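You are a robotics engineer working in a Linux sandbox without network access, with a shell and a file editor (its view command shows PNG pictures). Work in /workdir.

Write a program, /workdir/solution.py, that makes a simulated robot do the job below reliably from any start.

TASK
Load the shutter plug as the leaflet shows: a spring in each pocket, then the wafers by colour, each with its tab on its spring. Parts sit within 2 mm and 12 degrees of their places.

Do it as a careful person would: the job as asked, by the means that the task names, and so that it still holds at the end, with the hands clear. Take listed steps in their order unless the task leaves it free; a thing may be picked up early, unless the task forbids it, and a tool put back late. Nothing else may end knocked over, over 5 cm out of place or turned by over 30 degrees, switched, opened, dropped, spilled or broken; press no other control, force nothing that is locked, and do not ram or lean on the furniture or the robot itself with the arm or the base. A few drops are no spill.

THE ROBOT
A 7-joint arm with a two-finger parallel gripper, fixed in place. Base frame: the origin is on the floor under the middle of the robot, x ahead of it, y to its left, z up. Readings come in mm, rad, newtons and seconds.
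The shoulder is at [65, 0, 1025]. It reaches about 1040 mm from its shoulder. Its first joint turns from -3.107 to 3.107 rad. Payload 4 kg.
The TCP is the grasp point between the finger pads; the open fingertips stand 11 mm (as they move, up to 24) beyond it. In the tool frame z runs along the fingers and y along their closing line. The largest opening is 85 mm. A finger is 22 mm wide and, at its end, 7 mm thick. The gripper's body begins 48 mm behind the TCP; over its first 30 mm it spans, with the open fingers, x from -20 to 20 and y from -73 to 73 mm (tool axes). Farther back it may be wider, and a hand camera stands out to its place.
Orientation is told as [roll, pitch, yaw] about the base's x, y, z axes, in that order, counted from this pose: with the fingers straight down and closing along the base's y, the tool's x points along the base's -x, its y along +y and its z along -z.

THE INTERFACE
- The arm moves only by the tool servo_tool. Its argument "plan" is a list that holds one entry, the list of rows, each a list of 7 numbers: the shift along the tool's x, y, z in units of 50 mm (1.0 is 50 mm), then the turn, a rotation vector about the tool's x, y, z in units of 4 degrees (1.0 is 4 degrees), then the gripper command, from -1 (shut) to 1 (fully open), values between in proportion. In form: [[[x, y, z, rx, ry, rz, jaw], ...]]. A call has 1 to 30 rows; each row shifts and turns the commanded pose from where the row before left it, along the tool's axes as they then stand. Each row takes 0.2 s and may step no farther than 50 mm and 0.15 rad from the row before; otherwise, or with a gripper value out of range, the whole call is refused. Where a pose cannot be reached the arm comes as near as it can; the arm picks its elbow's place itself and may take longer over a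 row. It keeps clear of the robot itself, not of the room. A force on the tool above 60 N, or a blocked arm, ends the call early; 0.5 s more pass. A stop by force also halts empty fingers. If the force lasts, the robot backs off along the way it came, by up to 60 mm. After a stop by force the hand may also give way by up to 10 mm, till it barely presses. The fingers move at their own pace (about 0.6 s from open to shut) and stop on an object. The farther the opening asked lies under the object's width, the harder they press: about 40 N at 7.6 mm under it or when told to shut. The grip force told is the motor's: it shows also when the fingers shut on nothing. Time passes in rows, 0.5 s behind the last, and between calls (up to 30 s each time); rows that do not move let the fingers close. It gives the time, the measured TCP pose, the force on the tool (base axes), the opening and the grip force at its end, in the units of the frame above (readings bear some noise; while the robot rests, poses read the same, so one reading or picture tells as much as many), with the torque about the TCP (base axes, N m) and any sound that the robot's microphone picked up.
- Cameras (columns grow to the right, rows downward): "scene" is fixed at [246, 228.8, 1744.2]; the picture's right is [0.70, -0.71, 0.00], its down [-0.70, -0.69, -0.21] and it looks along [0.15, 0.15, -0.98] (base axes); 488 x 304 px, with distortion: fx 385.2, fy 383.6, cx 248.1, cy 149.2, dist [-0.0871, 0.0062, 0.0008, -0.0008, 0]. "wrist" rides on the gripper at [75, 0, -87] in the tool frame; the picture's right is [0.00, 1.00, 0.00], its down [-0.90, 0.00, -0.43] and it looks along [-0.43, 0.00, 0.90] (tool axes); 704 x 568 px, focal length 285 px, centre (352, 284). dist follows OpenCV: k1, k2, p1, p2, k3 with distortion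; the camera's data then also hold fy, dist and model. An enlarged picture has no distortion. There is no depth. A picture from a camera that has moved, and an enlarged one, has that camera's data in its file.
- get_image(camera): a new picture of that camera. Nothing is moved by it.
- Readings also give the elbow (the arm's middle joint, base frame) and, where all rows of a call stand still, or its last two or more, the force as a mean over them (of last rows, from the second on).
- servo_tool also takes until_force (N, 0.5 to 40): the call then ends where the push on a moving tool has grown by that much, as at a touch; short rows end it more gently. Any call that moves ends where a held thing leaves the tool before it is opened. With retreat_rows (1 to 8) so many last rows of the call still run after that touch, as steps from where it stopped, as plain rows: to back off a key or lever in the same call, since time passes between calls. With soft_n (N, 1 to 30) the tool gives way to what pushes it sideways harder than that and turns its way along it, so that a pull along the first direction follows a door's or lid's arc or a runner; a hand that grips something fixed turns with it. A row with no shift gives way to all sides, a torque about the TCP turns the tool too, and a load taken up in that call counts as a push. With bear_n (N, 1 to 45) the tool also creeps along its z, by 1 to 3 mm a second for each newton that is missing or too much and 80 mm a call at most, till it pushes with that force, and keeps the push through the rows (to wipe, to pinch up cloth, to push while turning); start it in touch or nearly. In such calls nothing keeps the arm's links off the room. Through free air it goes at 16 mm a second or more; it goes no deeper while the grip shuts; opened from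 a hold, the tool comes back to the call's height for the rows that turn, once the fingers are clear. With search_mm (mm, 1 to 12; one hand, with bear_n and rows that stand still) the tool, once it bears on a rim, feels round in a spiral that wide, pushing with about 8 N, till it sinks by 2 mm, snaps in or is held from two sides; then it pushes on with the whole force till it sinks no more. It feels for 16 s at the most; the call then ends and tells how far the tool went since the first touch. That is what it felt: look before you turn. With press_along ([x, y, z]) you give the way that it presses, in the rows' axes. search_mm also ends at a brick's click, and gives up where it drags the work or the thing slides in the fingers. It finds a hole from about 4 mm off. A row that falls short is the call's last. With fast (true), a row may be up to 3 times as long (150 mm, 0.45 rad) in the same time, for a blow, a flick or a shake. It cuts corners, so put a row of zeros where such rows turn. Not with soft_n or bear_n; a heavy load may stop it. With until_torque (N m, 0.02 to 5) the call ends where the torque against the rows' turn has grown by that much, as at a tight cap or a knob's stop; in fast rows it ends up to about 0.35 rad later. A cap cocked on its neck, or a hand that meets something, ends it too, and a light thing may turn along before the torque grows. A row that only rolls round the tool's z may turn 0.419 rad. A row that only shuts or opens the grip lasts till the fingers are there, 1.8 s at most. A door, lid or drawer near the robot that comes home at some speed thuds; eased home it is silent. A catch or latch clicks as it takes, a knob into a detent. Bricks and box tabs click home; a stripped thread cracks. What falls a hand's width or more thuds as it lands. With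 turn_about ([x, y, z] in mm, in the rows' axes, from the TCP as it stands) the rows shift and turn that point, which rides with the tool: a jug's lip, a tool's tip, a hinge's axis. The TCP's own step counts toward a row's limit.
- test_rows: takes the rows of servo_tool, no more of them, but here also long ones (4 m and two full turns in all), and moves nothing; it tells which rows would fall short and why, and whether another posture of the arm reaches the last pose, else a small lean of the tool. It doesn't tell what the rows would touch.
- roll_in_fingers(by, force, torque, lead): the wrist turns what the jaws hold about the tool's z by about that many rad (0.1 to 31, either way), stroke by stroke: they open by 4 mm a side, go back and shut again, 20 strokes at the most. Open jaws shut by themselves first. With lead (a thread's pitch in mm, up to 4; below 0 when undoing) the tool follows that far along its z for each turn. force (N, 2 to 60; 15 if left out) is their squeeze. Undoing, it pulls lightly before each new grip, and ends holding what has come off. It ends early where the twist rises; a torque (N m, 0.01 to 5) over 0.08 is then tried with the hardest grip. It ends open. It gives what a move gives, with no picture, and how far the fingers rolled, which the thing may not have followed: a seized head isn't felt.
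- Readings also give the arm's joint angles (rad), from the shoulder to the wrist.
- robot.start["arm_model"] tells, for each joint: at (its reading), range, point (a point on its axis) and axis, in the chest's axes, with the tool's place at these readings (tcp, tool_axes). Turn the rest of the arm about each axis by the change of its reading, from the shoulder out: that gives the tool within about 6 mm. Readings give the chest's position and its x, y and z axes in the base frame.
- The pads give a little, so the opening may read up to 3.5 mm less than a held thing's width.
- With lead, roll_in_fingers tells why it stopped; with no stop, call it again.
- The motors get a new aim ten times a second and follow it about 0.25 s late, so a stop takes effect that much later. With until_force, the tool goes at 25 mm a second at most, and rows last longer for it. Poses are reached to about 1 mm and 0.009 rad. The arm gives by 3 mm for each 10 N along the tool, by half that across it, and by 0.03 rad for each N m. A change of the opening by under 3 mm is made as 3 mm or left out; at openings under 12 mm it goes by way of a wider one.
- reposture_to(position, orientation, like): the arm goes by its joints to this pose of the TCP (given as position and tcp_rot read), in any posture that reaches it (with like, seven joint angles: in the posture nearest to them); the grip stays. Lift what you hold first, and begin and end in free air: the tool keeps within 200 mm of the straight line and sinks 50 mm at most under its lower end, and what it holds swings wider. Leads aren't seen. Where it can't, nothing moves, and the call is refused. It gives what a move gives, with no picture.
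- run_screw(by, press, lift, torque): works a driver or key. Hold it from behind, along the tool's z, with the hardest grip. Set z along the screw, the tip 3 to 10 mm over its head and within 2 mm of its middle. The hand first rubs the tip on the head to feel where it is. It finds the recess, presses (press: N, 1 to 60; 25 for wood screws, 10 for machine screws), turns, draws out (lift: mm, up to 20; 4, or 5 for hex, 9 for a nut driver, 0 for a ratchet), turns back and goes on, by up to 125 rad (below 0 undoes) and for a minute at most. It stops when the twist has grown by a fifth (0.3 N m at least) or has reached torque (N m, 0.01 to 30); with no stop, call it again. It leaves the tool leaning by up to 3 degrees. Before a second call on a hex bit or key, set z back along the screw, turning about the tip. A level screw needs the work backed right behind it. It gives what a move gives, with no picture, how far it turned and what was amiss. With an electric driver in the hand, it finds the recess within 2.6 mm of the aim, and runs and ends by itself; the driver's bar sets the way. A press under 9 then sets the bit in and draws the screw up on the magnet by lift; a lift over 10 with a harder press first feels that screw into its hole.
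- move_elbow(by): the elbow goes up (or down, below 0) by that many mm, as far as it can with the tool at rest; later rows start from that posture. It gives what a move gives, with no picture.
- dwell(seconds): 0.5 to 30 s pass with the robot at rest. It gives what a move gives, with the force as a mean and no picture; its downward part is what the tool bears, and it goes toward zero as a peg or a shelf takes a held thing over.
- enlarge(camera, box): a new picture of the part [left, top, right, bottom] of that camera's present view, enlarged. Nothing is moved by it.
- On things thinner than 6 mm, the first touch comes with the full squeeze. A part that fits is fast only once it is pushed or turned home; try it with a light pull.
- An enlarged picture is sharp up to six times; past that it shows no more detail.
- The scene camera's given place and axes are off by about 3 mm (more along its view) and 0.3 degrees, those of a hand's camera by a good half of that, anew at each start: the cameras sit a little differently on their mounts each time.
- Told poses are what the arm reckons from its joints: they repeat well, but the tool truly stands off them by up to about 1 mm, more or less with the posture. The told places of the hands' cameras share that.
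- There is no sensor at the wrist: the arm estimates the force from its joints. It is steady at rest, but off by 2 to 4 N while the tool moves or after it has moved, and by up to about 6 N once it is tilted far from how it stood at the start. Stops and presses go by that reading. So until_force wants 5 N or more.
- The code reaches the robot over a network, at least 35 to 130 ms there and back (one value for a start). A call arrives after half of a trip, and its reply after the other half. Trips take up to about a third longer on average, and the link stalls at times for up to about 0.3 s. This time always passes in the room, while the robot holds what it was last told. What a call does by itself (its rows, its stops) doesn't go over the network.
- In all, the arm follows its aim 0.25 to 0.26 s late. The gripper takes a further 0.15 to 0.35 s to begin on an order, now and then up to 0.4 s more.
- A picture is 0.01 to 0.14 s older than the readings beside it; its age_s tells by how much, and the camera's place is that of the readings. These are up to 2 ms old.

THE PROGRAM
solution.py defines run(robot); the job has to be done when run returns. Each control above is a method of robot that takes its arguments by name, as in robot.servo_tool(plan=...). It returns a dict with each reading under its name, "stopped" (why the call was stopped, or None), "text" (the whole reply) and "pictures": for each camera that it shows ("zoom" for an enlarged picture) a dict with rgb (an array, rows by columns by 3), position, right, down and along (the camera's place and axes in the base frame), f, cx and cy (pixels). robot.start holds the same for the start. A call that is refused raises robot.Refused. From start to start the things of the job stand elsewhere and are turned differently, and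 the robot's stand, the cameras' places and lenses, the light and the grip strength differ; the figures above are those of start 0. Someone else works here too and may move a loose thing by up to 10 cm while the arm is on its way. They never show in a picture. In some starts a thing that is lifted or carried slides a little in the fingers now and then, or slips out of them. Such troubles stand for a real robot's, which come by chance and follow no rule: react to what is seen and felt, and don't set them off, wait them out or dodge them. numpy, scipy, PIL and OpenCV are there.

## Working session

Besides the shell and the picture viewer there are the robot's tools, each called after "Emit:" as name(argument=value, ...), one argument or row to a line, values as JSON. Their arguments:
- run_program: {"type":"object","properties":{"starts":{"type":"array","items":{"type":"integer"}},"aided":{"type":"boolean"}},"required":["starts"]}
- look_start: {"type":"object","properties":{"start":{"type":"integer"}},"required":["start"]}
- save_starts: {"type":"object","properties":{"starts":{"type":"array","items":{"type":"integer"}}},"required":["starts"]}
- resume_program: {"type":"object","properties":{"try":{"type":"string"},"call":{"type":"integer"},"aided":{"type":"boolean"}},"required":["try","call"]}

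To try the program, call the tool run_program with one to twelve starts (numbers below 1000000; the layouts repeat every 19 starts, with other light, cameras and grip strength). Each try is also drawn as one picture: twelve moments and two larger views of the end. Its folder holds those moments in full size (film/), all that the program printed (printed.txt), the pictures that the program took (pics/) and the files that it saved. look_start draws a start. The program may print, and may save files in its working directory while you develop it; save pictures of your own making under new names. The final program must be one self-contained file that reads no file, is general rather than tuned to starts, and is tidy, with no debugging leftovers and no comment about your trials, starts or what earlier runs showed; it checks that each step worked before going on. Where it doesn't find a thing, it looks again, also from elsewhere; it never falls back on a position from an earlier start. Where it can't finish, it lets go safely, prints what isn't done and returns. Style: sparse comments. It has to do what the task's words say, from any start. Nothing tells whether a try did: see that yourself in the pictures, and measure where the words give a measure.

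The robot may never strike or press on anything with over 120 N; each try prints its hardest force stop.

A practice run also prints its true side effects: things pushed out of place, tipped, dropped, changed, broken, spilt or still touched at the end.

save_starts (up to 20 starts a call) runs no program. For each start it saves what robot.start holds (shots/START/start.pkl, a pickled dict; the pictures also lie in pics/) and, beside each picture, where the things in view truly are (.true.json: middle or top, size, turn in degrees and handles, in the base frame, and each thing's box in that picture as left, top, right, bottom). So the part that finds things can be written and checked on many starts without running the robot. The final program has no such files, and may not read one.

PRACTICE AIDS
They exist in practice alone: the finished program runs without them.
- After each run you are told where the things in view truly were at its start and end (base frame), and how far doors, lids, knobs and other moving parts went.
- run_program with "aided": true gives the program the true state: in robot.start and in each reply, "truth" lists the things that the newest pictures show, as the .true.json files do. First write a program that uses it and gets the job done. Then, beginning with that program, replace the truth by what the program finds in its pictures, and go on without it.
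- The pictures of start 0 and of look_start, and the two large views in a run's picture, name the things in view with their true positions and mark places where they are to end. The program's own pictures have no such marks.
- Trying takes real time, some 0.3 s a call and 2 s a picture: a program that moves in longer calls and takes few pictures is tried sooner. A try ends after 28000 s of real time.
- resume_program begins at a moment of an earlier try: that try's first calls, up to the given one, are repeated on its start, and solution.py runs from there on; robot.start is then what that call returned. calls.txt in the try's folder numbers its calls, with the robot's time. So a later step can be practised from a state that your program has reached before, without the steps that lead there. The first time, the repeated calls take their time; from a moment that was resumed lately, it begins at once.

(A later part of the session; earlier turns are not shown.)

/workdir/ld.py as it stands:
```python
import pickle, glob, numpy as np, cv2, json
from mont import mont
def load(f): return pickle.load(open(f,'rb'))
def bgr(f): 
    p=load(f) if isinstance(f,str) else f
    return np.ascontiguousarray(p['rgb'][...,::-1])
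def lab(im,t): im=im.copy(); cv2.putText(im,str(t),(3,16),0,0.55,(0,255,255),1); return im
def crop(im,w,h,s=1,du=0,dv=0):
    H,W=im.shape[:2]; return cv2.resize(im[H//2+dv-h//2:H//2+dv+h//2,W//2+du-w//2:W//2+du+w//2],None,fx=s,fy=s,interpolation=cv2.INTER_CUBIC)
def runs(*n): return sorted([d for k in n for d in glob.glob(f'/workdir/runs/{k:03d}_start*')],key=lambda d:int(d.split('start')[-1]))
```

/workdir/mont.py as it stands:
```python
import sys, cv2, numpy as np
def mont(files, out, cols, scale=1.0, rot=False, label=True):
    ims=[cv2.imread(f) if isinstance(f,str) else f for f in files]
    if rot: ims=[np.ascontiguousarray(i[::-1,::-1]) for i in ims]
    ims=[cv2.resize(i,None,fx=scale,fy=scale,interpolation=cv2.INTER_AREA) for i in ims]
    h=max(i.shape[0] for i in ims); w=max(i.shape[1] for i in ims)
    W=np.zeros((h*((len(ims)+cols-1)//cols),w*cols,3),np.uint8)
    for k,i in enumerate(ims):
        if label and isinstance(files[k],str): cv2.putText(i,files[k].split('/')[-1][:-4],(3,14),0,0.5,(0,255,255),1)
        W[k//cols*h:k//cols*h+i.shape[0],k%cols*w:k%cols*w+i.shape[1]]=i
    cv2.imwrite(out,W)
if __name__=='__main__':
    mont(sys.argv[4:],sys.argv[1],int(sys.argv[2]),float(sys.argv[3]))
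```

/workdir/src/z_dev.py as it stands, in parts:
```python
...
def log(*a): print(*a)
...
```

```bash
cd /workdir; grep -E "^(RESULT|pose|shift|flat held|corner|set down|   STOP|touch)" runs/033_start14/log.txt | cut -c1-190 | sed -E 's/([0-9]\.[0-9]{2})[0-9]+/\1/g' | head -120; ls runs/033_start14 | head -100 | tr '\n' ' '
```

```text
touch 0.0 [335.1 314.6 780.2] [-1.5, -0.5, 1.9]
touch -0.1 [334.8 314.8 778.1] [-1.8, 0.3, 1.7]
touch 0.1 [334.9 314.5 776.3] [-0.9, 0.3, 1.1]
touch 1.9 [335.1 314.9 776.1] [-1.7, 0.4, 4.9]
set down [-0.23  0.31 -0.21]
pose [ -59.87 -110.25   11.62] [ 0.02  1.   -0.01] 0.99 439 brass
pose [ -72.27 -110.42    2.  ] [-0.08 -0.02 -1.  ] 0.96 1099 brass
touch -0.6 [317.6 338.3 759.8] [0.3, -3.1, 1.9]
touch 0.8 [317.7 338.3 759. ] [0.5, -3.0, 4.2]
touch 2.9 [317.9 338.6 758.9] [-1.9, -3.9, 8.8]
corner [-0.49  0.12 -0.45]
corner held 11.2
   STOP 122.5 stopped in row 5: the held thing left the tool; the commanded pose is now the measured one [318.2, 338.2, 774.5] 5.9
RESULT (2, -3.5) slip 122.5 stopped in row 5: the held thi
pose [ -71.95 -109.1     1.7 ] [-0.08 -0.02 -1.  ] 0.96 645 brass
touch 0.1 [319.6 338.5 760.2] [-0.1, -4.8, 0.4]
touch 1.2 [319.5 338.8 759. ] [0.2, -4.7, 3.6]
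touch 3.3 [319.4 338.9 758.9] [-0.4, -4.8, 7.4]
corner [ 0.05  0.25 -0.45]
corner held 11.2
touch -0.2 [351.4 304.1 769.5] [-1.2, -0.8, 2.6]
touch 0.3 [351.6 304.1 767.7] [-1.8, -1.4, 3.1]
touch 0.9 [351.5 304.3 766.1] [-2.3, -0.6, 6.0]
touch 3.1 [351.5 304.3 766.1] [-2.9, -1.3, 10.9]
set down [-0.04  0.07  0.3 ]
pose [ -48.13 -110.56    1.64] [-0.06 -0.03  1.  ] 0.97 650 brass
RESULT (5, -3.5) fell -12
shift 1.99 [-0.71 -0.71 -1.57] 14.18 -44.91
touch -0.1 [345.8 308.3 769.3] [0.6, 0.4, 1.3]
touch -0.1 [345.8 308.4 767.3] [-0.1, 0.0, 1.5]
touch -0.1 [345.9 308.4 765.3] [-0.3, 0.0, 1.8]
touch 0.2 [346.  308.3 763.6] [0.4, -0.2, 2.4]
touch 2.1 [346.  308.4 763.5] [-0.2, -0.7, 6.2]
flat held 13.9 [-0.07  0.19  0.16]
   STOP 209.0 stopped in row 2: the held thing left the tool; the commanded pose is now the measured one [346.0, 307.6, 830.6] 8.7
RESULT None slip 209.0 stopped in row 2: the held thi
pose [ -48.07 -106.6     1.91] [-0.06 -0.02  1.  ] 0.96 493 brass
shift 1.99 [-0.81 -0.59 -1.53] 14.18 -53.78
touch 0.0 [349.1 311.8 769.6] [0.7, -1.0, 2.0]
touch 0.1 [349.  311.7 767.7] [0.2, -1.5, 2.5]
touch -0.1 [349.2 311.8 765.5] [-0.2, -1.3, 3.5]
touch 0.1 [349.2 312.  763.7] [-1.1, -1.6, 2.9]
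touch 2.1 [349.2 312.  763.7] [-1.8, -2.3, 6.5]
flat held 13.9 [0.34 0.69 0.05]
touch 0.1 [339.  317.  767.3] [0.4, -1.0, 1.2]
touch -0.1 [339.1 317.  765.1] [0.1, -0.2, 2.6]
touch 0.8 [339.  317.1 764. ] [-0.6, 0.0, 3.6]
touch 2.7 [339.  317.1 763.9] [-1.4, -1.1, 9.1]
set down [ 0.11 -0.4   0.41]
pose [ -58.78 -112.38    1.2 ] [ 0.05 -0.02  1.  ] 0.97 1011 brass
touch 0.2 [326.4 327.4 760.2] [1.6, -3.0, 0.2]
touch 1.0 [326.5 327.6 758.8] [1.5, -2.9, 2.3]
touch 3.2 [326.4 327.7 758.7] [0.9, -2.7, 7.2]
corner [-0.23 -0.42 -0.21]
corner held 11.2
   STOP 306.5 stopped in row 9: the held thing left the tool; the commanded pose is now the measured one [342.7, 311.9, 789.2] 1.6
RESULT (9, -3.5) slip 306.5 stopped in row 9: the held thi
pose [ -73.04 -109.1     1.77] [ 0.08 -0.03  1.  ] 0.96 547 brass
touch 0.4 [316.5 337.6 759.9] [2.7, -3.6, 1.4]
touch 1.8 [316.5 337.8 759. ] [2.5, -3.9, 4.2]
corner [-0.57  0.26 -0.34]
corner held 11.2
   STOP 341.4 stopped in row 3: the held thing left the tool; the commanded pose is now the measured one [316.9, 337.6, 769.8] 9.3
RESULT (2, -7) slip 341.4 stopped in row 3: the held thi
pose [ -73.52 -109.33    1.53] [ 0.09 -0.03  1.  ] 0.96 509 brass
touch 0.6 [316.5 337.9 760. ] [2.3, -2.6, 1.4]
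touch 2.0 [316.4 337.8 759.2] [1.4, -2.7, 3.9]
corner [ 0.08  0.08 -0.54]
corner held 11.2
   STOP 378.5 stopped in row 6: the held thing left the tool; the commanded pose is now the measured one [317.3, 336.8, 778.0] 5.9
RESULT (5, -7) slip 378.5 stopped in row 6: the held thi
pose [ -73.15 -108.95    1.9 ] [ 0.07 -0.03  1.  ] 0.96 549 brass
touch -0.1 [317.6 338.4 759.5] [0.8, -2.1, 1.2]
touch 1.7 [317.6 338.5 759. ] [0.2, -1.7, 4.4]
corner [ 0.01 -0.22 -0.37]
corner held 11.2
touch 0.3 [354.1 305.  768.1] [-0.7, 0.6, 1.8]
touch 0.7 [354.3 305.3 766.2] [-0.3, 1.1, 3.0]
touch 2.8 [354.3 305.3 766.1] [-1.2, 0.2, 9.5]
set down [0.18 0.02 1.44]
pose [ -60.46 -110.87   11.54] [ 0.02  1.   -0.01] 0.99 506 brass
RESULT (9, -7) up
pose [ -72.81 -113.52    1.41] [ 0.08 -0.03  1.  ] 0.97 1026 brass
touch -0.7 [314.  334.4 759.3] [3.0, -3.3, 0.6]
touch 1.1 [314.  334.5 758.8] [2.5, -3.0, 4.0]
touch 3.6 [313.8 334.5 759.1] [1.7, -1.9, 9.5]
corner [-0.23 -0.38 -0.51]
corner held 11.2
   STOP 479.1 stopped in row 6: the held thing left the tool; the commanded pose is now the measured one [332.4, 321.2, 787.5] 9.3
RESULT (2, 0) slip 479.1 stopped in row 6: the held thi
pose [ -71.27 -109.63    1.85] [ 0.09 -0.03  1.  ] 0.96 674 brass
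touch -0.1 [319.1 337.7 760.4] [1.3, -1.5, 1.0]
touch 0.7 [318.9 337.6 758.9] [0.4, -2.4, 3.8]
touch 2.8 [319.1 337.8 758.8] [-2.0, -3.0, 8.2]
corner [-0.17  0.02 -0.3 ]
corner held 11.2
   STOP 518.3 stopped in row 6: the held thing left the tool; the commanded pose is now the measured one [332.2, 324.1, 787.5] 5.6
RESULT (5, 0) slip 518.3 stopped in row 6: the held thi
pose [ -70.98 -104.03    1.93] [ 0.08 -0.04  1.  ] 0.97 509 brass
shift 2.81 [ 0.91  0.41 -1.83] 14.19 -65.60
touch -0.0 [337.5 331.3 769.1] [-0.1, 0.3, 1.4]
touch -0.0 [337.5 331.2 767.1] [0.5, 0.4, 2.2]
touch -0.0 [337.3 331.3 765.1] [0.9, 0.2, 2.0]
touch 0.8 [336.9 331.4 763.9] [2.7, -1.1, 4.4]
touch 2.8 [337.  331.5 763.9] [1.5, -2.0, 9.5]
flat held 13.9 [0.32 0.6  0.48]
touch -0.0 [339.1 318.9 767.7] [-0.1, -0.1, 1.3]
touch 0.3 [339.1 319.  766. ] [-0.3, -0.3, 1.5]
touch 0.3 [339.1 319.  764. ] [0.0, -0.2, 2.1]
touch 2.3 [339.1 319.  764. ] [-0.5, -0.9, 6.4]
set down [-0.05  0.17  0.24]
pose [ -60.12 -110.37    1.75] [ 0.05 -0.05  1.  ] 0.96 1082 brass
touch -0.1 [325.9 329.4 760.4] [1.2, -3.8, 1.0]
touch 0.8 [326.  329.4 759.1] [1.3, -3.1, 2.6]
touch 2.8 [326.1 329.6 758.9] [0.7, -3.3, 8.0]
corner [-0.56  0.08 -0.45]
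corner held 11.2
   STOP 602.8 stopped in row 5: the held thing left the tool; the commanded pose is now the measured one [325.3, 329.5, 773.9] 1.9
RESULT (9, 0) slip 602.8 stopped in row 5: the held thi
pose [ -59.76 -113.11    1.26] [ 0.07 -0.02  1.  ] 0.97 1067 brass
calls.txt film film.png log.txt pics printed.txt solution.py v001_find_plug.pkl v001_find_plug.png v002_find_plug.pkl v002_find_plug.png v003_over.pkl v003_over.png v004_plug.pkl v004_plug.png v005_plug.pkl v005_plug.png v006_over.pkl v006_over.png v007_wafer.pkl v007_wafer.png v008_wafer.pkl v008_wafer.png v009_wafer.pkl v009_wafer.png v010_wafer.pkl v010_wafer.png v011_wafer.pkl v011_wafer.png v012_wafer.pkl v012_wafer.png v013_pre.pkl v013_pre.png v014_over.pkl v014_over.png v015_down.pkl v015_down.png v016_three.pkl v016_three.png v017_three.pkl v017_three.png v018_three.pkl v018_three.png v019_three.pkl v019_three.png v020_three.pkl v020_three.png v021_three.pkl v021_three.png v022_corner.pkl v022_corner.png v023_corner.pkl v023_corner.png v024_corner.pkl v024_corner.png v025_three.pkl v025_three.png v026_three.pkl v026_three.png v027_three.pkl v027_three.png v028_corner.pkl v028_corner.png v029_corner.pkl v029_corner.png v030_corner.pkl v030_corner.png v031_down.pkl v031_down.png v032_three.pkl v032_three.png v033_three.pkl v033_three.png v034_three.pkl v034_three.png v035_flat.pkl v035_flat.png v036_three.pkl v036_three.png v037_three.pkl v037_three.png v038_three.pkl v038_three.png v039_flat.pkl v039_flat.png v040_down.pkl v040_down.png v041_three.pkl v041_three.png v042_three.pkl v042_three.png v043_three.pkl v043_three.png v044_corner.pkl v044_corner.png v045_corner.pkl v045_corner.png v046_corner.pkl v046_corner.png v047_three.pkl 
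```

```bash
cd /workdir; python3 dv.py '033_start14' corner,down 6 300 242 0.43 0 24 2>&1 | tail -3; cat dv.py; cat shots/0/*.true.json 2>/dev/null | head -60; ls shots | head
```

```text
import sys
from ld import *
def view(f):
    import importlib
    d=load(f[:-4]+'.pkl'); d['rgb']=cv2.imread(f[:-4]+'.png')[...,::-1]; return d
if __name__=='__main__':
    # run pattern cols w h scale
    r,pat,cols,w,h,s=sys.argv[1:7]; fs=sorted(f for p in pat.split(',') for f in glob.glob(f'/workdir/runs/{r}/v*_{p}.png'))
    a,b=(int(sys.argv[7]),int(sys.argv[8])) if len(sys.argv)>7 else (0,999)
    fs=[f for f in fs if a<=int(f.split('/')[-1][1:4])<=b]
    mont([lab(crop(cv2.imread(f),int(w),int(h),float(s)),f.split('/')[-2].split('start')[1]+':'+f.split('/')[-1][1:-4][:12]) for f in fs],'/tmp/a.png',int(cols))
0
1
10
11
12
13
14
15
16
17
```

View /tmp/a.png

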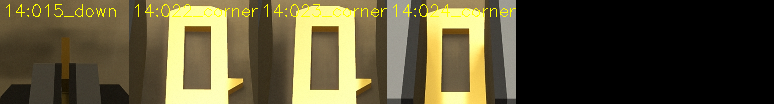

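```bash
cd /workdir; python3 dv.py '033_start14' corner,down 4 704 568 0.6 22 56 2>&1 | tail -3; ls shots/0 shots/0/pics; python3 -c "
import json,glob
for f in glob.glob('shots/0/pics/*scene*.true.json'):
    d=json.load(open(f)); print(json.dumps(d)[:2500])"
```

```text
shots/0:
pics
start.pkl

shots/0/pics:
000_scene.json
000_scene.png
000_scene.true.json
000_wrist.json
000_wrist.png
000_wrist.true.json
{"time_s": 0.0, "things": []}
```

View /tmp/a.png

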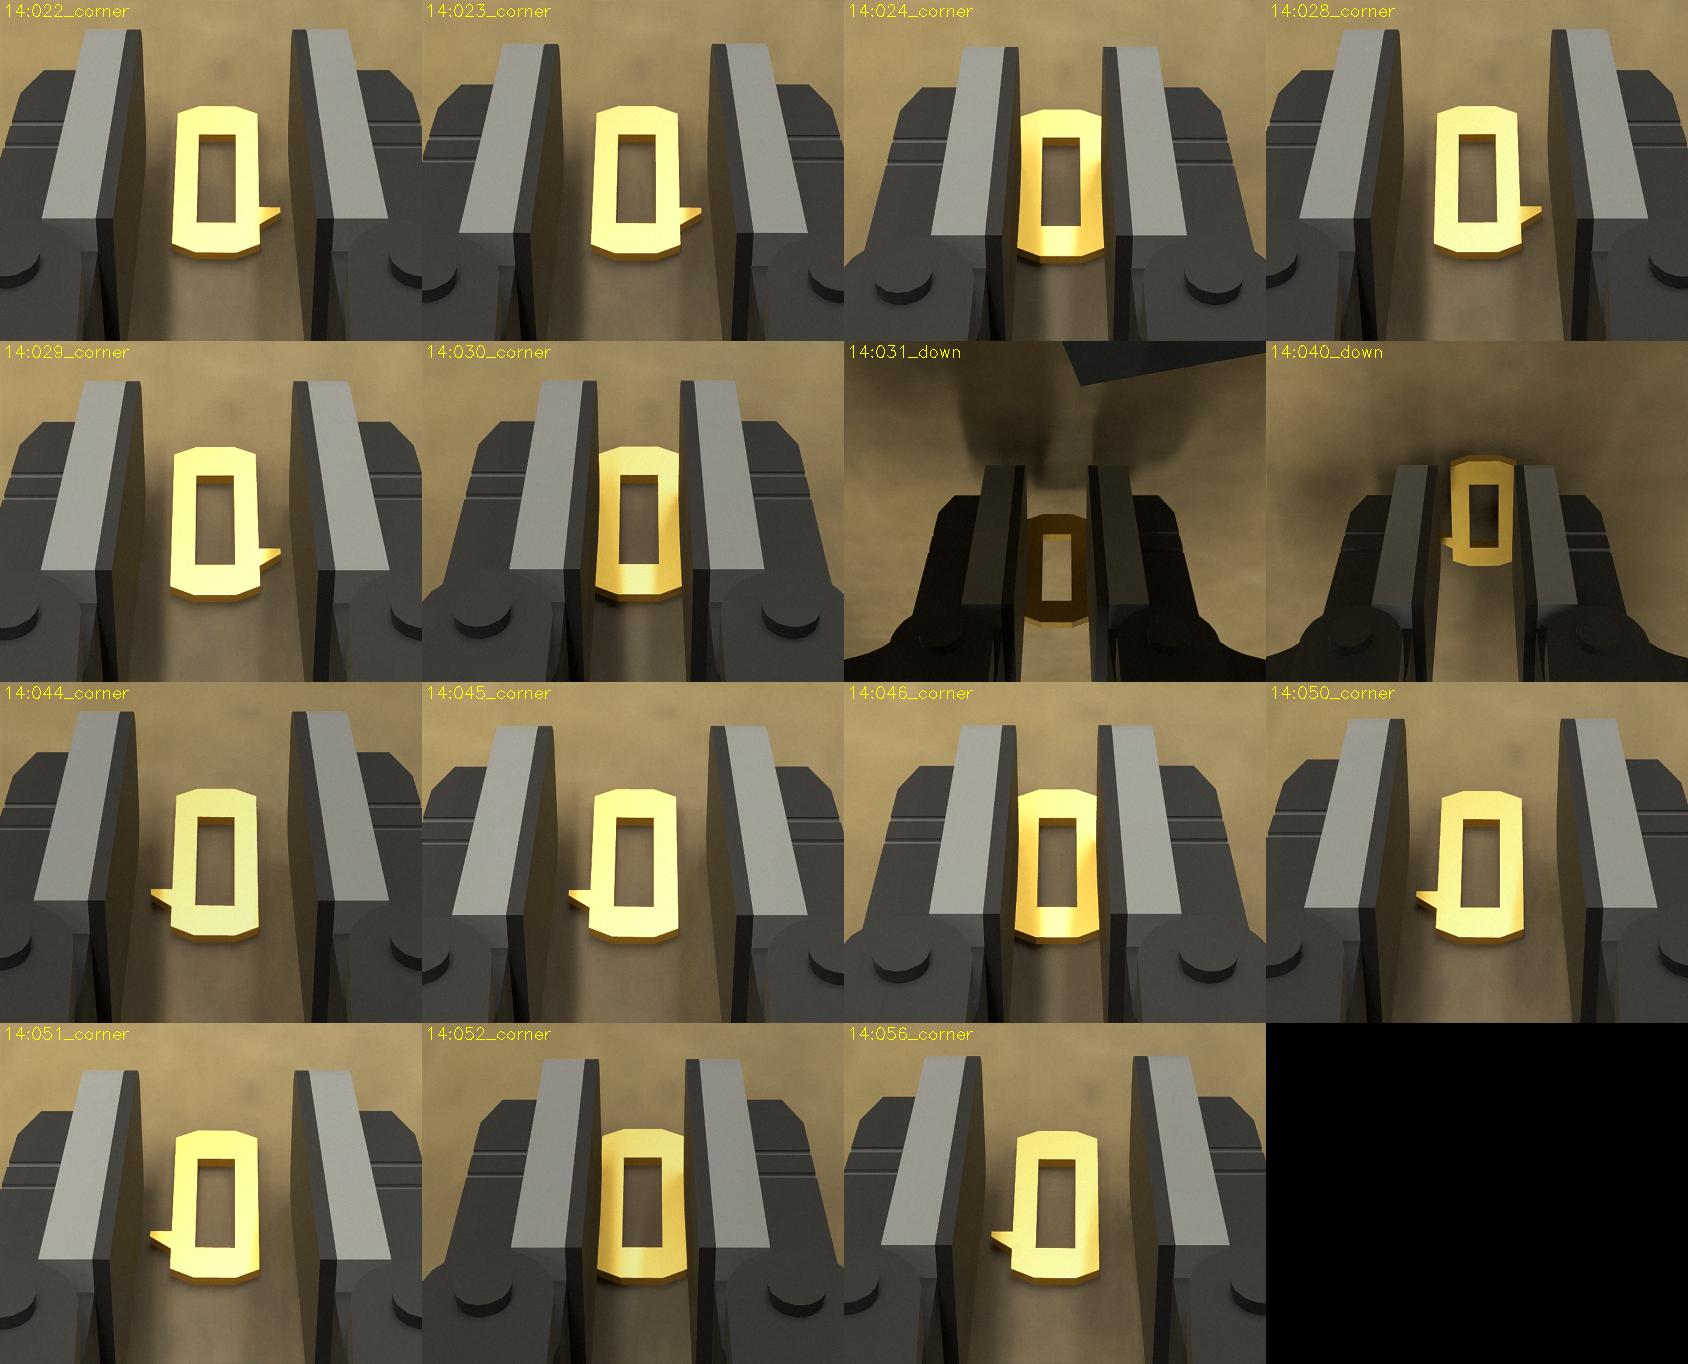

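```bash
cd /workdir; ls runs | sed 's/_start.*//' | sort | uniq -c | tail -14 | tr '\n' ' '; echo; for r in 022 023 024 025 026 027 028 031 032 033; do for d in runs/${r}_start*; do [ -f $d/log.txt ] && echo "${d##*/} lifts=$(grep -cE '^(held|flat held|corner held)' $d/log.txt) deep=$(grep -cE '^held' $d/log.txt) slips=$(grep -c 'STOP.*held thing' $d/log.txt)"; done; done | column -c 200
```

```text
      2 020       2 021       2 022       4 023       6 024       2 025       8 026       4 027      12 028       6 029       8 030       6 031       6 032       4 033 bash: column: command not found
```

```bash
cd /workdir; for r in 024 025 026 027 028 029 030 031 032 033; do for d in runs/${r}_start*; do [ -f $d/log.txt ] && python3 - $d <<'E'
import sys,re
d=sys.argv[1]; last=None; s=''
for l in open(d+'/log.txt'):
    if l.startswith('held'): s+=' D'
    elif l.startswith('flat held'): s+=' F%.0f'%float(l.split()[2])
    elif l.startswith('corner held'): s+=' C%.0f'%float(l.split()[2])
    elif 'STOP' in l and 'held thing' in l: s+='!'
print(d[5:],s)
E
done; done
```

```text
024_start0  D D D D D D D D D D D D
024_start10  D D D D D! D
024_start12  D D D D D D
024_start2  D D D D D D!
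024_start4  D D D D D D D D D D D D
024_start7  D D D D D D D D D D D D
025_start0  D F4 C4 D F4 C4 D F4 C4!
025_start7  D
026_start10  D D D D! D D F11 C0
026_start11  D D D D D
026_start13  D D D D D D D D D
026_start14  D D D D D F0 F4 C0
026_start16  D D D D D F4 C0 F4 C4! F11 C4 D D D D D D D
026_start2  D D D D D D D D D D
026_start5  D D D D D D D D D D D D D D D D
026_start8  D D D D D D D D D D D D D D
027_start1  D F4 C4 D F4 C4 D D!
027_start10  D F4 C4 D D
027_start14  D F11 C4 D F11 C4 D D F11 C4
027_start16  D F4 C4 D D
028_start1  D D D D D! D F11! F11 C4! F11 C4 D D
028_start10  D D D D D D! F11 C4 D D
028_start11  D D D D D D D
028_start12  D D D D D D D
028_start13  D D D D! D D F6 F11 C4 D D
028_start14  D D D D D F4 C4 D D
028_start15  D D D D D D D! D
028_start17  D D D D D D D! D
028_start2  D D D D D D D
028_start3  D D D D! D D D D
028_start6  D D D D D D D
028_start9  D D D D D D D D
029_start0  D D D D D D
029_start12  D D D D D D
029_start16  D D D D! D D
029_start18  D D D D D
029_start4  D D! D D D
029_start7  D D D D D D
030_start1  D D D D D D
030_start11  D D D D D D
030_start14  D D D D D
030_start15  D D D D D D
030_start17  D D D D D D
030_start5  D D D D D
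030_start6  D D D D D D
030_start9  D D D D D D
031_start1  D F14 D D
031_start11  D D D
031_start14  D F14 C11! C11 D D
031_start5  D D D
031_start6  D D D D D
031_start9  D F22! C11 D D
032_start1  D F14 C11 D D F14! F2 C2 F14 C11 C11 D D F2 F2! D! F14 C11 C11 C11 D! F14 C11 D D F16 F18 F18! F18! F16 F17 F17 F17 F18! F17 F17 F17 F16 F17
032_start11  D F14 C11 D D F2 C2 F11 C11 F14 C11 C11 C11 C11 D D F2 C2 F2 F2 C2
032_start14  D F14 C11 D D F14 C11! F14 C11! F14 C11! F14 C11! F14 C11! F14! F14 C11 D D F14 C11 C11! F14 C11 F14 C11! F14 C11! F14 C11! F14 C11 D D! F17 F17 F14 F15! F16 F15! F16 F17 F11 F16! F16 F14 F18!
032_start5  D F14 C11! F14 C11! F14 C11! F14 C11 D D F17 D D F14 C11 C11 D D F14 C11! F14 C11 C11 D
032_start6  D D D F14 C11 D D F2 F2 C2 F2 C2
032_start9  D! D! F17 D D! F14 C11! F14 C11 D! F2 F2 F2 F2 F2 F2 F2 F2 F2 F2 F2 F2 F2 F2 F2 F2 F2 F2 F2 F2 F2 F2! F2! F2 F2 F2 F2 F2 F2 F2 F2 F2 F2 F2 F2 F2! F2 F2 F2 F2 F2 F2 F2 F2 F2 F2 F2 F2 F2 F2 F2!
033_start11  D C11! F14! F14 C6 F9 F16 F19!! F16 F17 F20! F17 F16 F16 F16! F15 F17 F17 F16!
033_start14  D C11! C11 F14! F14 C11! C11! C11! C11 C11! C11! F14 C11! C11! C11! C11!
033_start5  D C11! C11 F14 C11 F14 C11! C11 C11! C11! C11! C2 C9 C11! F14 C11!
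033_start9  D C11 F14 C11! C11 F14 C11! C11 F14 C11 F14 C11 C11 C11! F14 C11 F14 C11 F14 C11!
```

```bash
cd /workdir; cat ld.py; python3 - <<'E'
from ld import *
import glob,re
ims=[]
for s in (14,5,9,1,11):
    fs=sorted(glob.glob(f'runs/030_start{s}/v*_wheld.png'))[:6]
    for k in range(6):
        if k>=len(fs): ims.append(np.zeros((240,200,3),np.uint8)); continue
        d=load(fs[k][:-4]+'.pkl'); im=cv2.imread(fs[k])
        q=(d['p']+d['R']@[4,0,28]-d['at'])@d['axes']; u,v=d['cx']+d['f']*q[0]/q[2],d['cy']+d['f']*q[1]/q[2]
        ims.append(lab(cv2.getRectSubPix(im,(200,240),(float(u),float(v))),f'{s}:{k}'))
mont(ims,'/tmp/a.png',6)
E
```

```text
import pickle, glob, numpy as np, cv2, json
from mont import mont
def load(f): return pickle.load(open(f,'rb'))
def bgr(f): 
    p=load(f) if isinstance(f,str) else f
    return np.ascontiguousarray(p['rgb'][...,::-1])
def lab(im,t): im=im.copy(); cv2.putText(im,str(t),(3,16),0,0.55,(0,255,255),1); return im
def crop(im,w,h,s=1,du=0,dv=0):
    H,W=im.shape[:2]; return cv2.resize(im[H//2+dv-h//2:H//2+dv+h//2,W//2+du-w//2:W//2+du+w//2],None,fx=s,fy=s,interpolation=cv2.INTER_CUBIC)
def runs(*n): return sorted([d for k in n for d in glob.glob(f'/workdir/runs/{k:03d}_start*')],key=lambda d:int(d.split('start')[-1]))
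```

View /tmp/a.png

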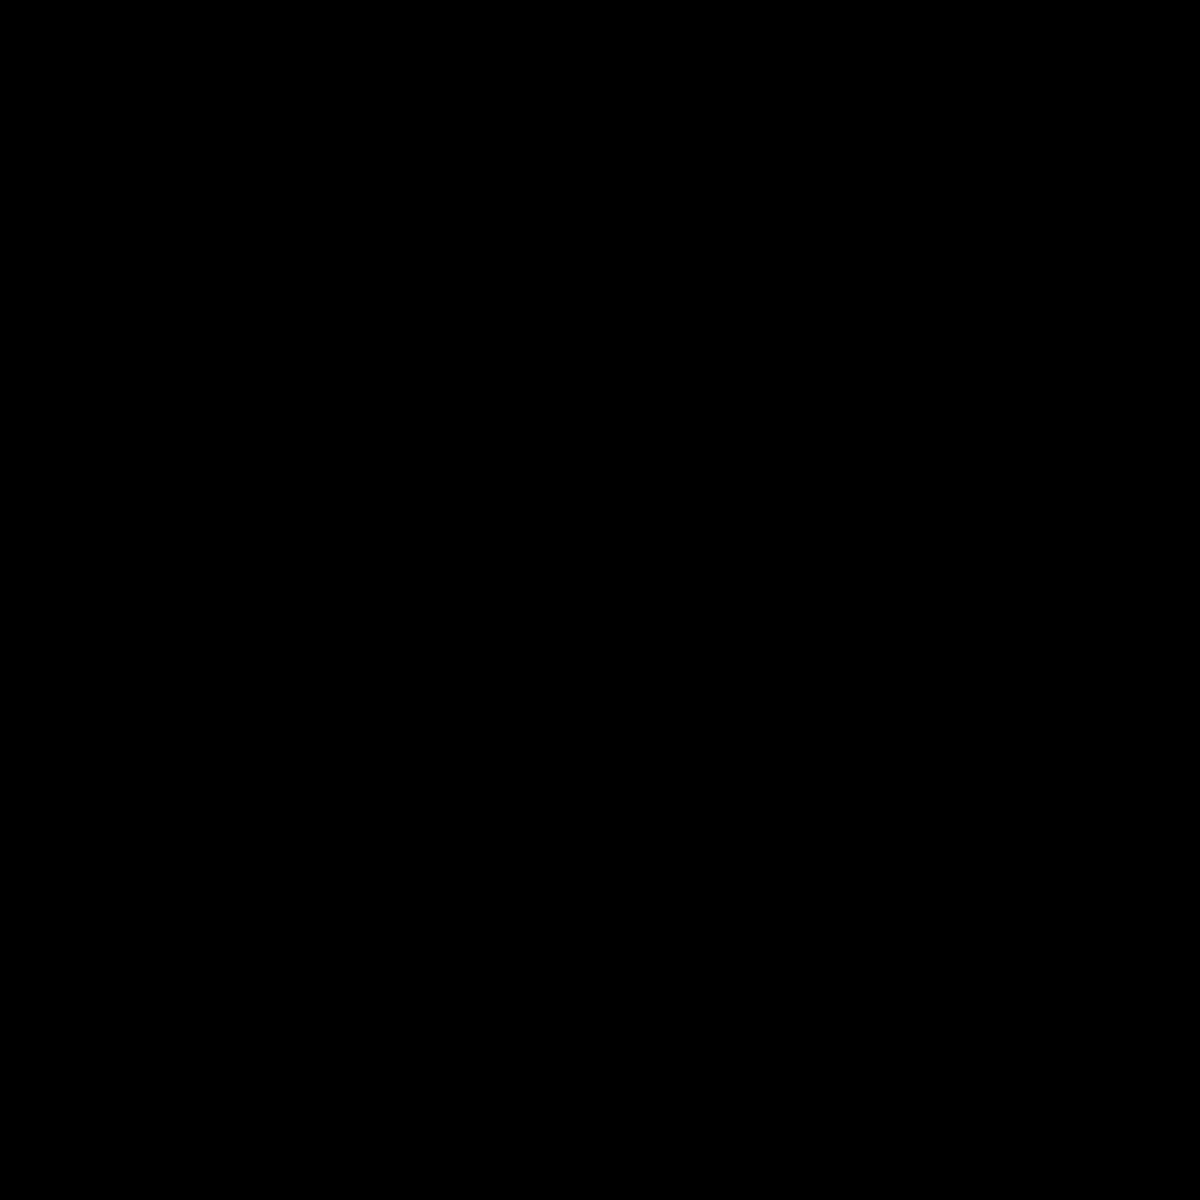

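```bash
cd /workdir; sed -n 128,200p runs/033_start11/log.txt | cut -c1-170 | sed -E 's/([0-9]\.[0-9]{2})[0-9]+/\1/g'; python3 dv.py '033_start11' flat 4 704 568 0.6 30 66; cp /tmp/a.png /tmp/b.png; python3 - <<'E'
from ld import *
ims=[]
for d in runs(28,26):
    fs=sorted(glob.glob(d+'/v*_over.png'))
    if fs: ims.append(lab(cv2.resize(cv2.imread(fs[0]),None,fx=.5,fy=.5),d.split('/')[-1]))
mont(ims,'/tmp/a.png',5)
E
```

```text
      [v057_corner t=255.0]
corner held 5.5
RESULT (5, -3.5) slip 255.0 the fingers do not hold the pa
      [v058_three t=267.8]
      [v059_three t=269.5]
      [v060_three t=271.3]
      [v061_tile t=273.9]
spot [ 39.   -51.63 -28.  ]
spot [ 54.87 -51.18 -28.  ]
spot [ 49.53 -28.08 -28.  ]
spot [-49.41 -27.52 -28.  ]
spot [-67.39 -43.14 -28.  ]
      [v062_three t=275.9]
      [v063_three t=277.6]
      [v064_three t=279.5]
pose [ 46.7  -51.37   1.09] [ 0.06 -0.01 -1.  ] 0.96 782 brass
shift 1.86 [ 0.72  0.71 -1.12] 14.17 -45.03
touch -0.2 [421.9 321.5 768.8] [-0.1, -1.2, 1.5]
touch 0.2 [421.6 321.2 767.2] [-2.3, -3.1, 1.8]
touch 1.6 [421.3 321.1 766.6] [-2.0, -3.6, 4.8]
      [v065_flat t=296.3]
flat held 9.2 [0.55 1.17 1.77]
RESULT None slip 300.7 the fingers do not hold the wa
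      [v066_three t=308.4]
      [v067_three t=310.1]
      [v068_three t=311.9]
      [v069_tile t=314.5]
spot [ 38.56 -48.66 -28.  ]
spot [ 54.43 -48.21 -28.  ]
spot [ 49.08 -28.37 -28.  ]
spot [-49.85 -27.81 -28.  ]
spot [-67.6 -43.2 -28. ]
      [v070_three t=316.6]
      [v071_three t=318.3]
      [v072_three t=320.1]
pose [ 46.56 -48.14   1.3 ] [ 0.04 -0.04 -1.  ] 0.96 759 brass
shift 1.90 [-0.12  0.12 -1.31] 21.98 -134.91
touch 0.0 [423.2 322.8 768.8] [-1.0, -1.2, 1.9]
touch -0.2 [423.2 323.  766.6] [-0.8, -0.6, 2.3]
touch 0.0 [423.4 322.9 764.8] [-0.2, -1.6, 1.9]
touch 1.1 [423.5 323.  763.9] [-2.4, -1.7, 5.4]
touch 3.1 [423.5 323.  763.9] [-2.8, -2.1, 8.7]
      [v073_flat t=339.8]
flat held 15.5 [0.87 0.68 1.87]
RESULT None slip 344.6 the fingers do not hold the wa
      [v074_three t=350.5]
      [v075_three t=352.3]
      [v076_three t=354.3]
      [v077_tile t=356.9]
spot [ 38.17 -48.06 -28.  ]
spot [ 54.04 -48.08 -28.  ]
spot [ 49.39 -28.47 -28.  ]
spot [-49.55 -27.91 -28.  ]
spot [-67.53 -43.53 -28.  ]
      [v078_three t=358.9]
      [v079_three t=360.5]
      [v080_three t=362.4]
pose [ 45.64 -47.51   1.15] [ 0.03 -0.02 -1.  ] 0.96 718 brass
shift 1.48 [-0.12  0.12 -1.15] 21.99 44.80
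touch -0.1 [423.  323.9 768.7] [-1.7, -2.5, 1.2]
touch -0.1 [423.  323.7 766.7] [-0.5, -1.3, 2.3]
touch -0.0 [422.9 323.9 764.8] [-0.2, -2.7, 2.5]
touch 1.0 [422.7 323.9 763.8] [-1.5, -1.8, 2.5]
touch 2.9 [422.8 323.9 763.7] [-2.4, -2.8, 6.8]
      [v081_flat t=386.2]
flat held 19.2 [0.21 0.42 0.47]
   STOP 389.6 stopped in row 5: the held thing left the tool; the commanded pose is now the measured one [423.7, 323.9, 770.4] 15.9
RESULT None slip 389.6 stopped in row 5: the held thi
      [v082_three t=408.3]
      [v083_three t=409.9]
      [v084_three t=411.8]
      [v085_tile t=414.3]
spot [ 35.46 -47.99 -28.  ]
```

View /tmp/b.png

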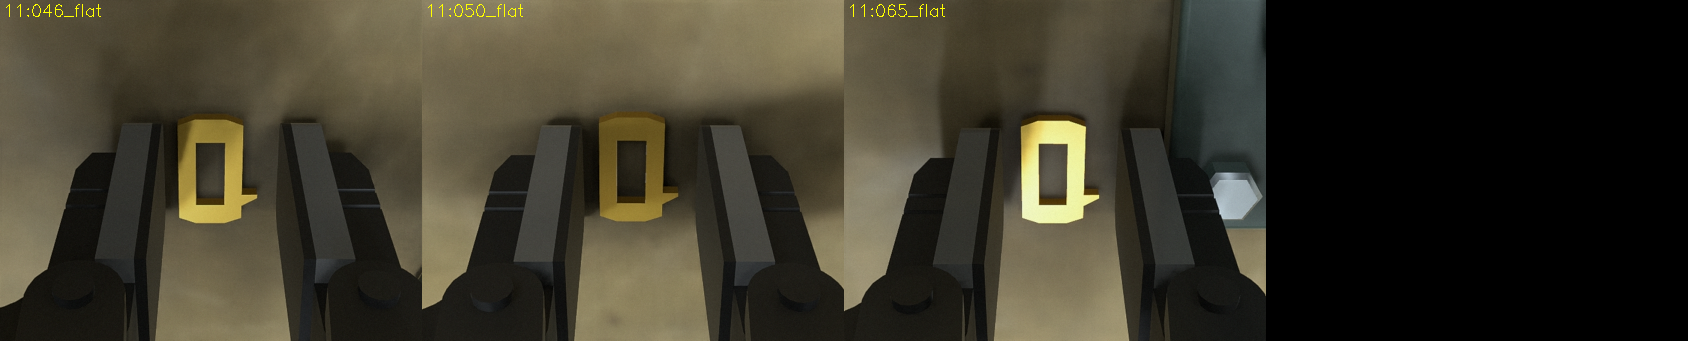

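View /tmp/a.png

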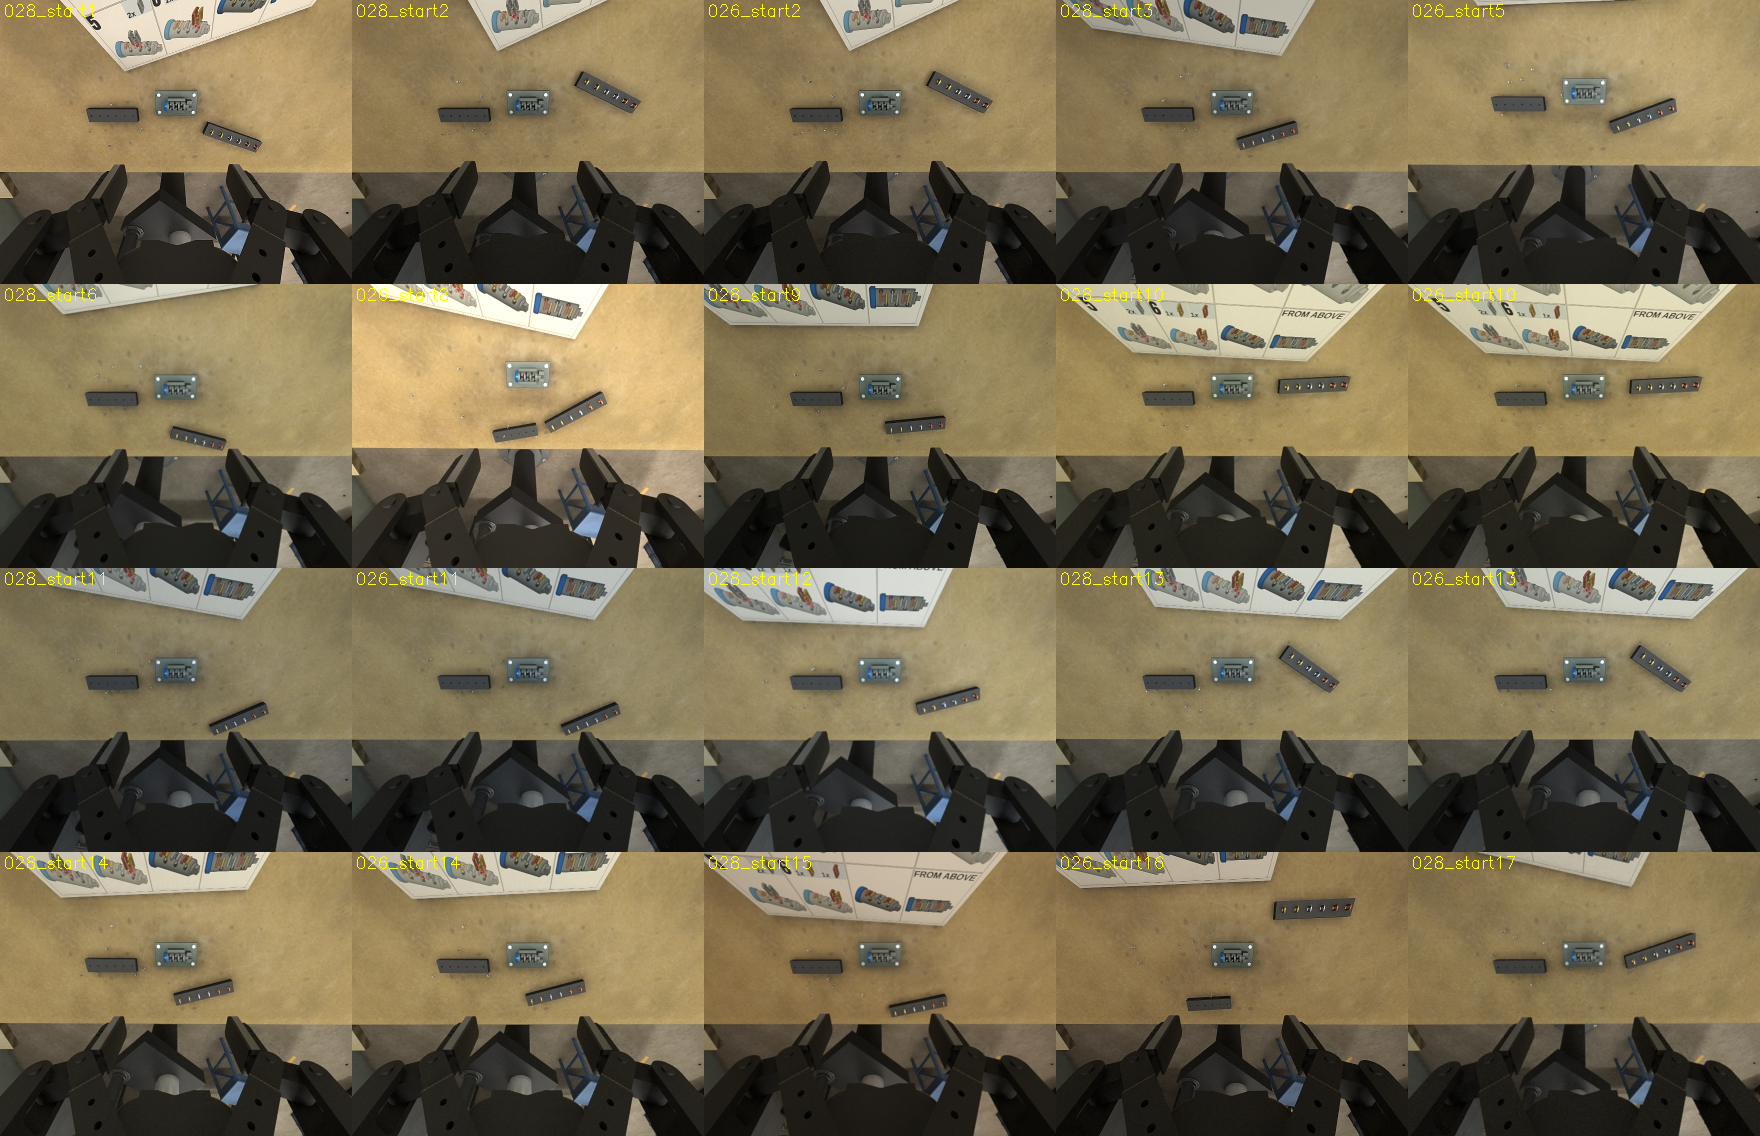

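```bash
cd /workdir; python3 - <<'E'
import json,glob
seen={}
for f in glob.glob('shots/*/pics/*.true.json')+glob.glob('runs/00*/pics/*.true.json')[:400]+glob.glob('runs/01*/pics/*.true.json')[:400]:
    for t in json.load(open(f))['things']:
        seen.setdefault(t.get('name'),t)
for k,t in seen.items(): print(json.dumps(t)[:260])
E
cat runs/033_start11/printed.txt | head; python3 dv.py '033_start11' three,tile 3 704 568 0.8 61 64
```

```text
{"name": "brass wafer", "centre": [499.0, 237.0, 763.0], "size": [2.0, 14.0, 22.0], "yaw": -27.0, "tilt": 0, "foot_top_z": [752.0, 774.0], "box": [230, 420, 239, 429]}
{"name": "steel wafer", "centre": [549.0, 212.0, 763.0], "size": [2.0, 14.0, 22.0], "yaw": -27.0, "tilt": 0, "foot_top_z": [752.0, 774.0], "box": [220, 439, 230, 449]}
{"name": "copper wafer", "centre": [574.0, 199.0, 763.0], "size": [2.0, 14.0, 22.0], "yaw": -27.0, "tilt": 0, "foot_top_z": [752.0, 774.0], "box": [216, 448, 225, 458]}
{"name": "spring holder", "centre": [389.0, 453.0, 750.0], "size": [132.0, 36.0, 20.0], "yaw": -45.0, "tilt": 0, "foot_top_z": [740.0, 759.0], "box": [326, 334, 402, 399]}
{"name": "wafer spring", "centre": [367.0, 575.0, 746.0], "size": [4.0, 4.0, 11.0], "yaw": -89.0, "tilt": 0, "foot_top_z": [740.0, 751.0], "box": [631, 108, 642, 113]}
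{"name": "wafer holder", "centre": [632.0, 305.0, 749.0], "size": [172.0, 36.0, 19.0], "yaw": -23.0, "tilt": 0, "foot_top_z": [740.0, 759.0], "box": [353, 259, 425, 362]}
{"name": "shutter plug", "centre": [566.0, 460.0, 776.0], "size": [59.0, 26.0, 26.0], "yaw": -45.0, "tilt": 0, "foot_top_z": [763.0, 789.0], "box": [487, 261, 533, 299]}
{"name": "leaflet", "centre": [611.0, 517.0, 873.0], "size": [420.0, 193.0, 265.0], "yaw": -48.0, "tilt": 0, "foot_top_z": [740.0, 1005.0], "box": [300, 306, 640, 568]}
```

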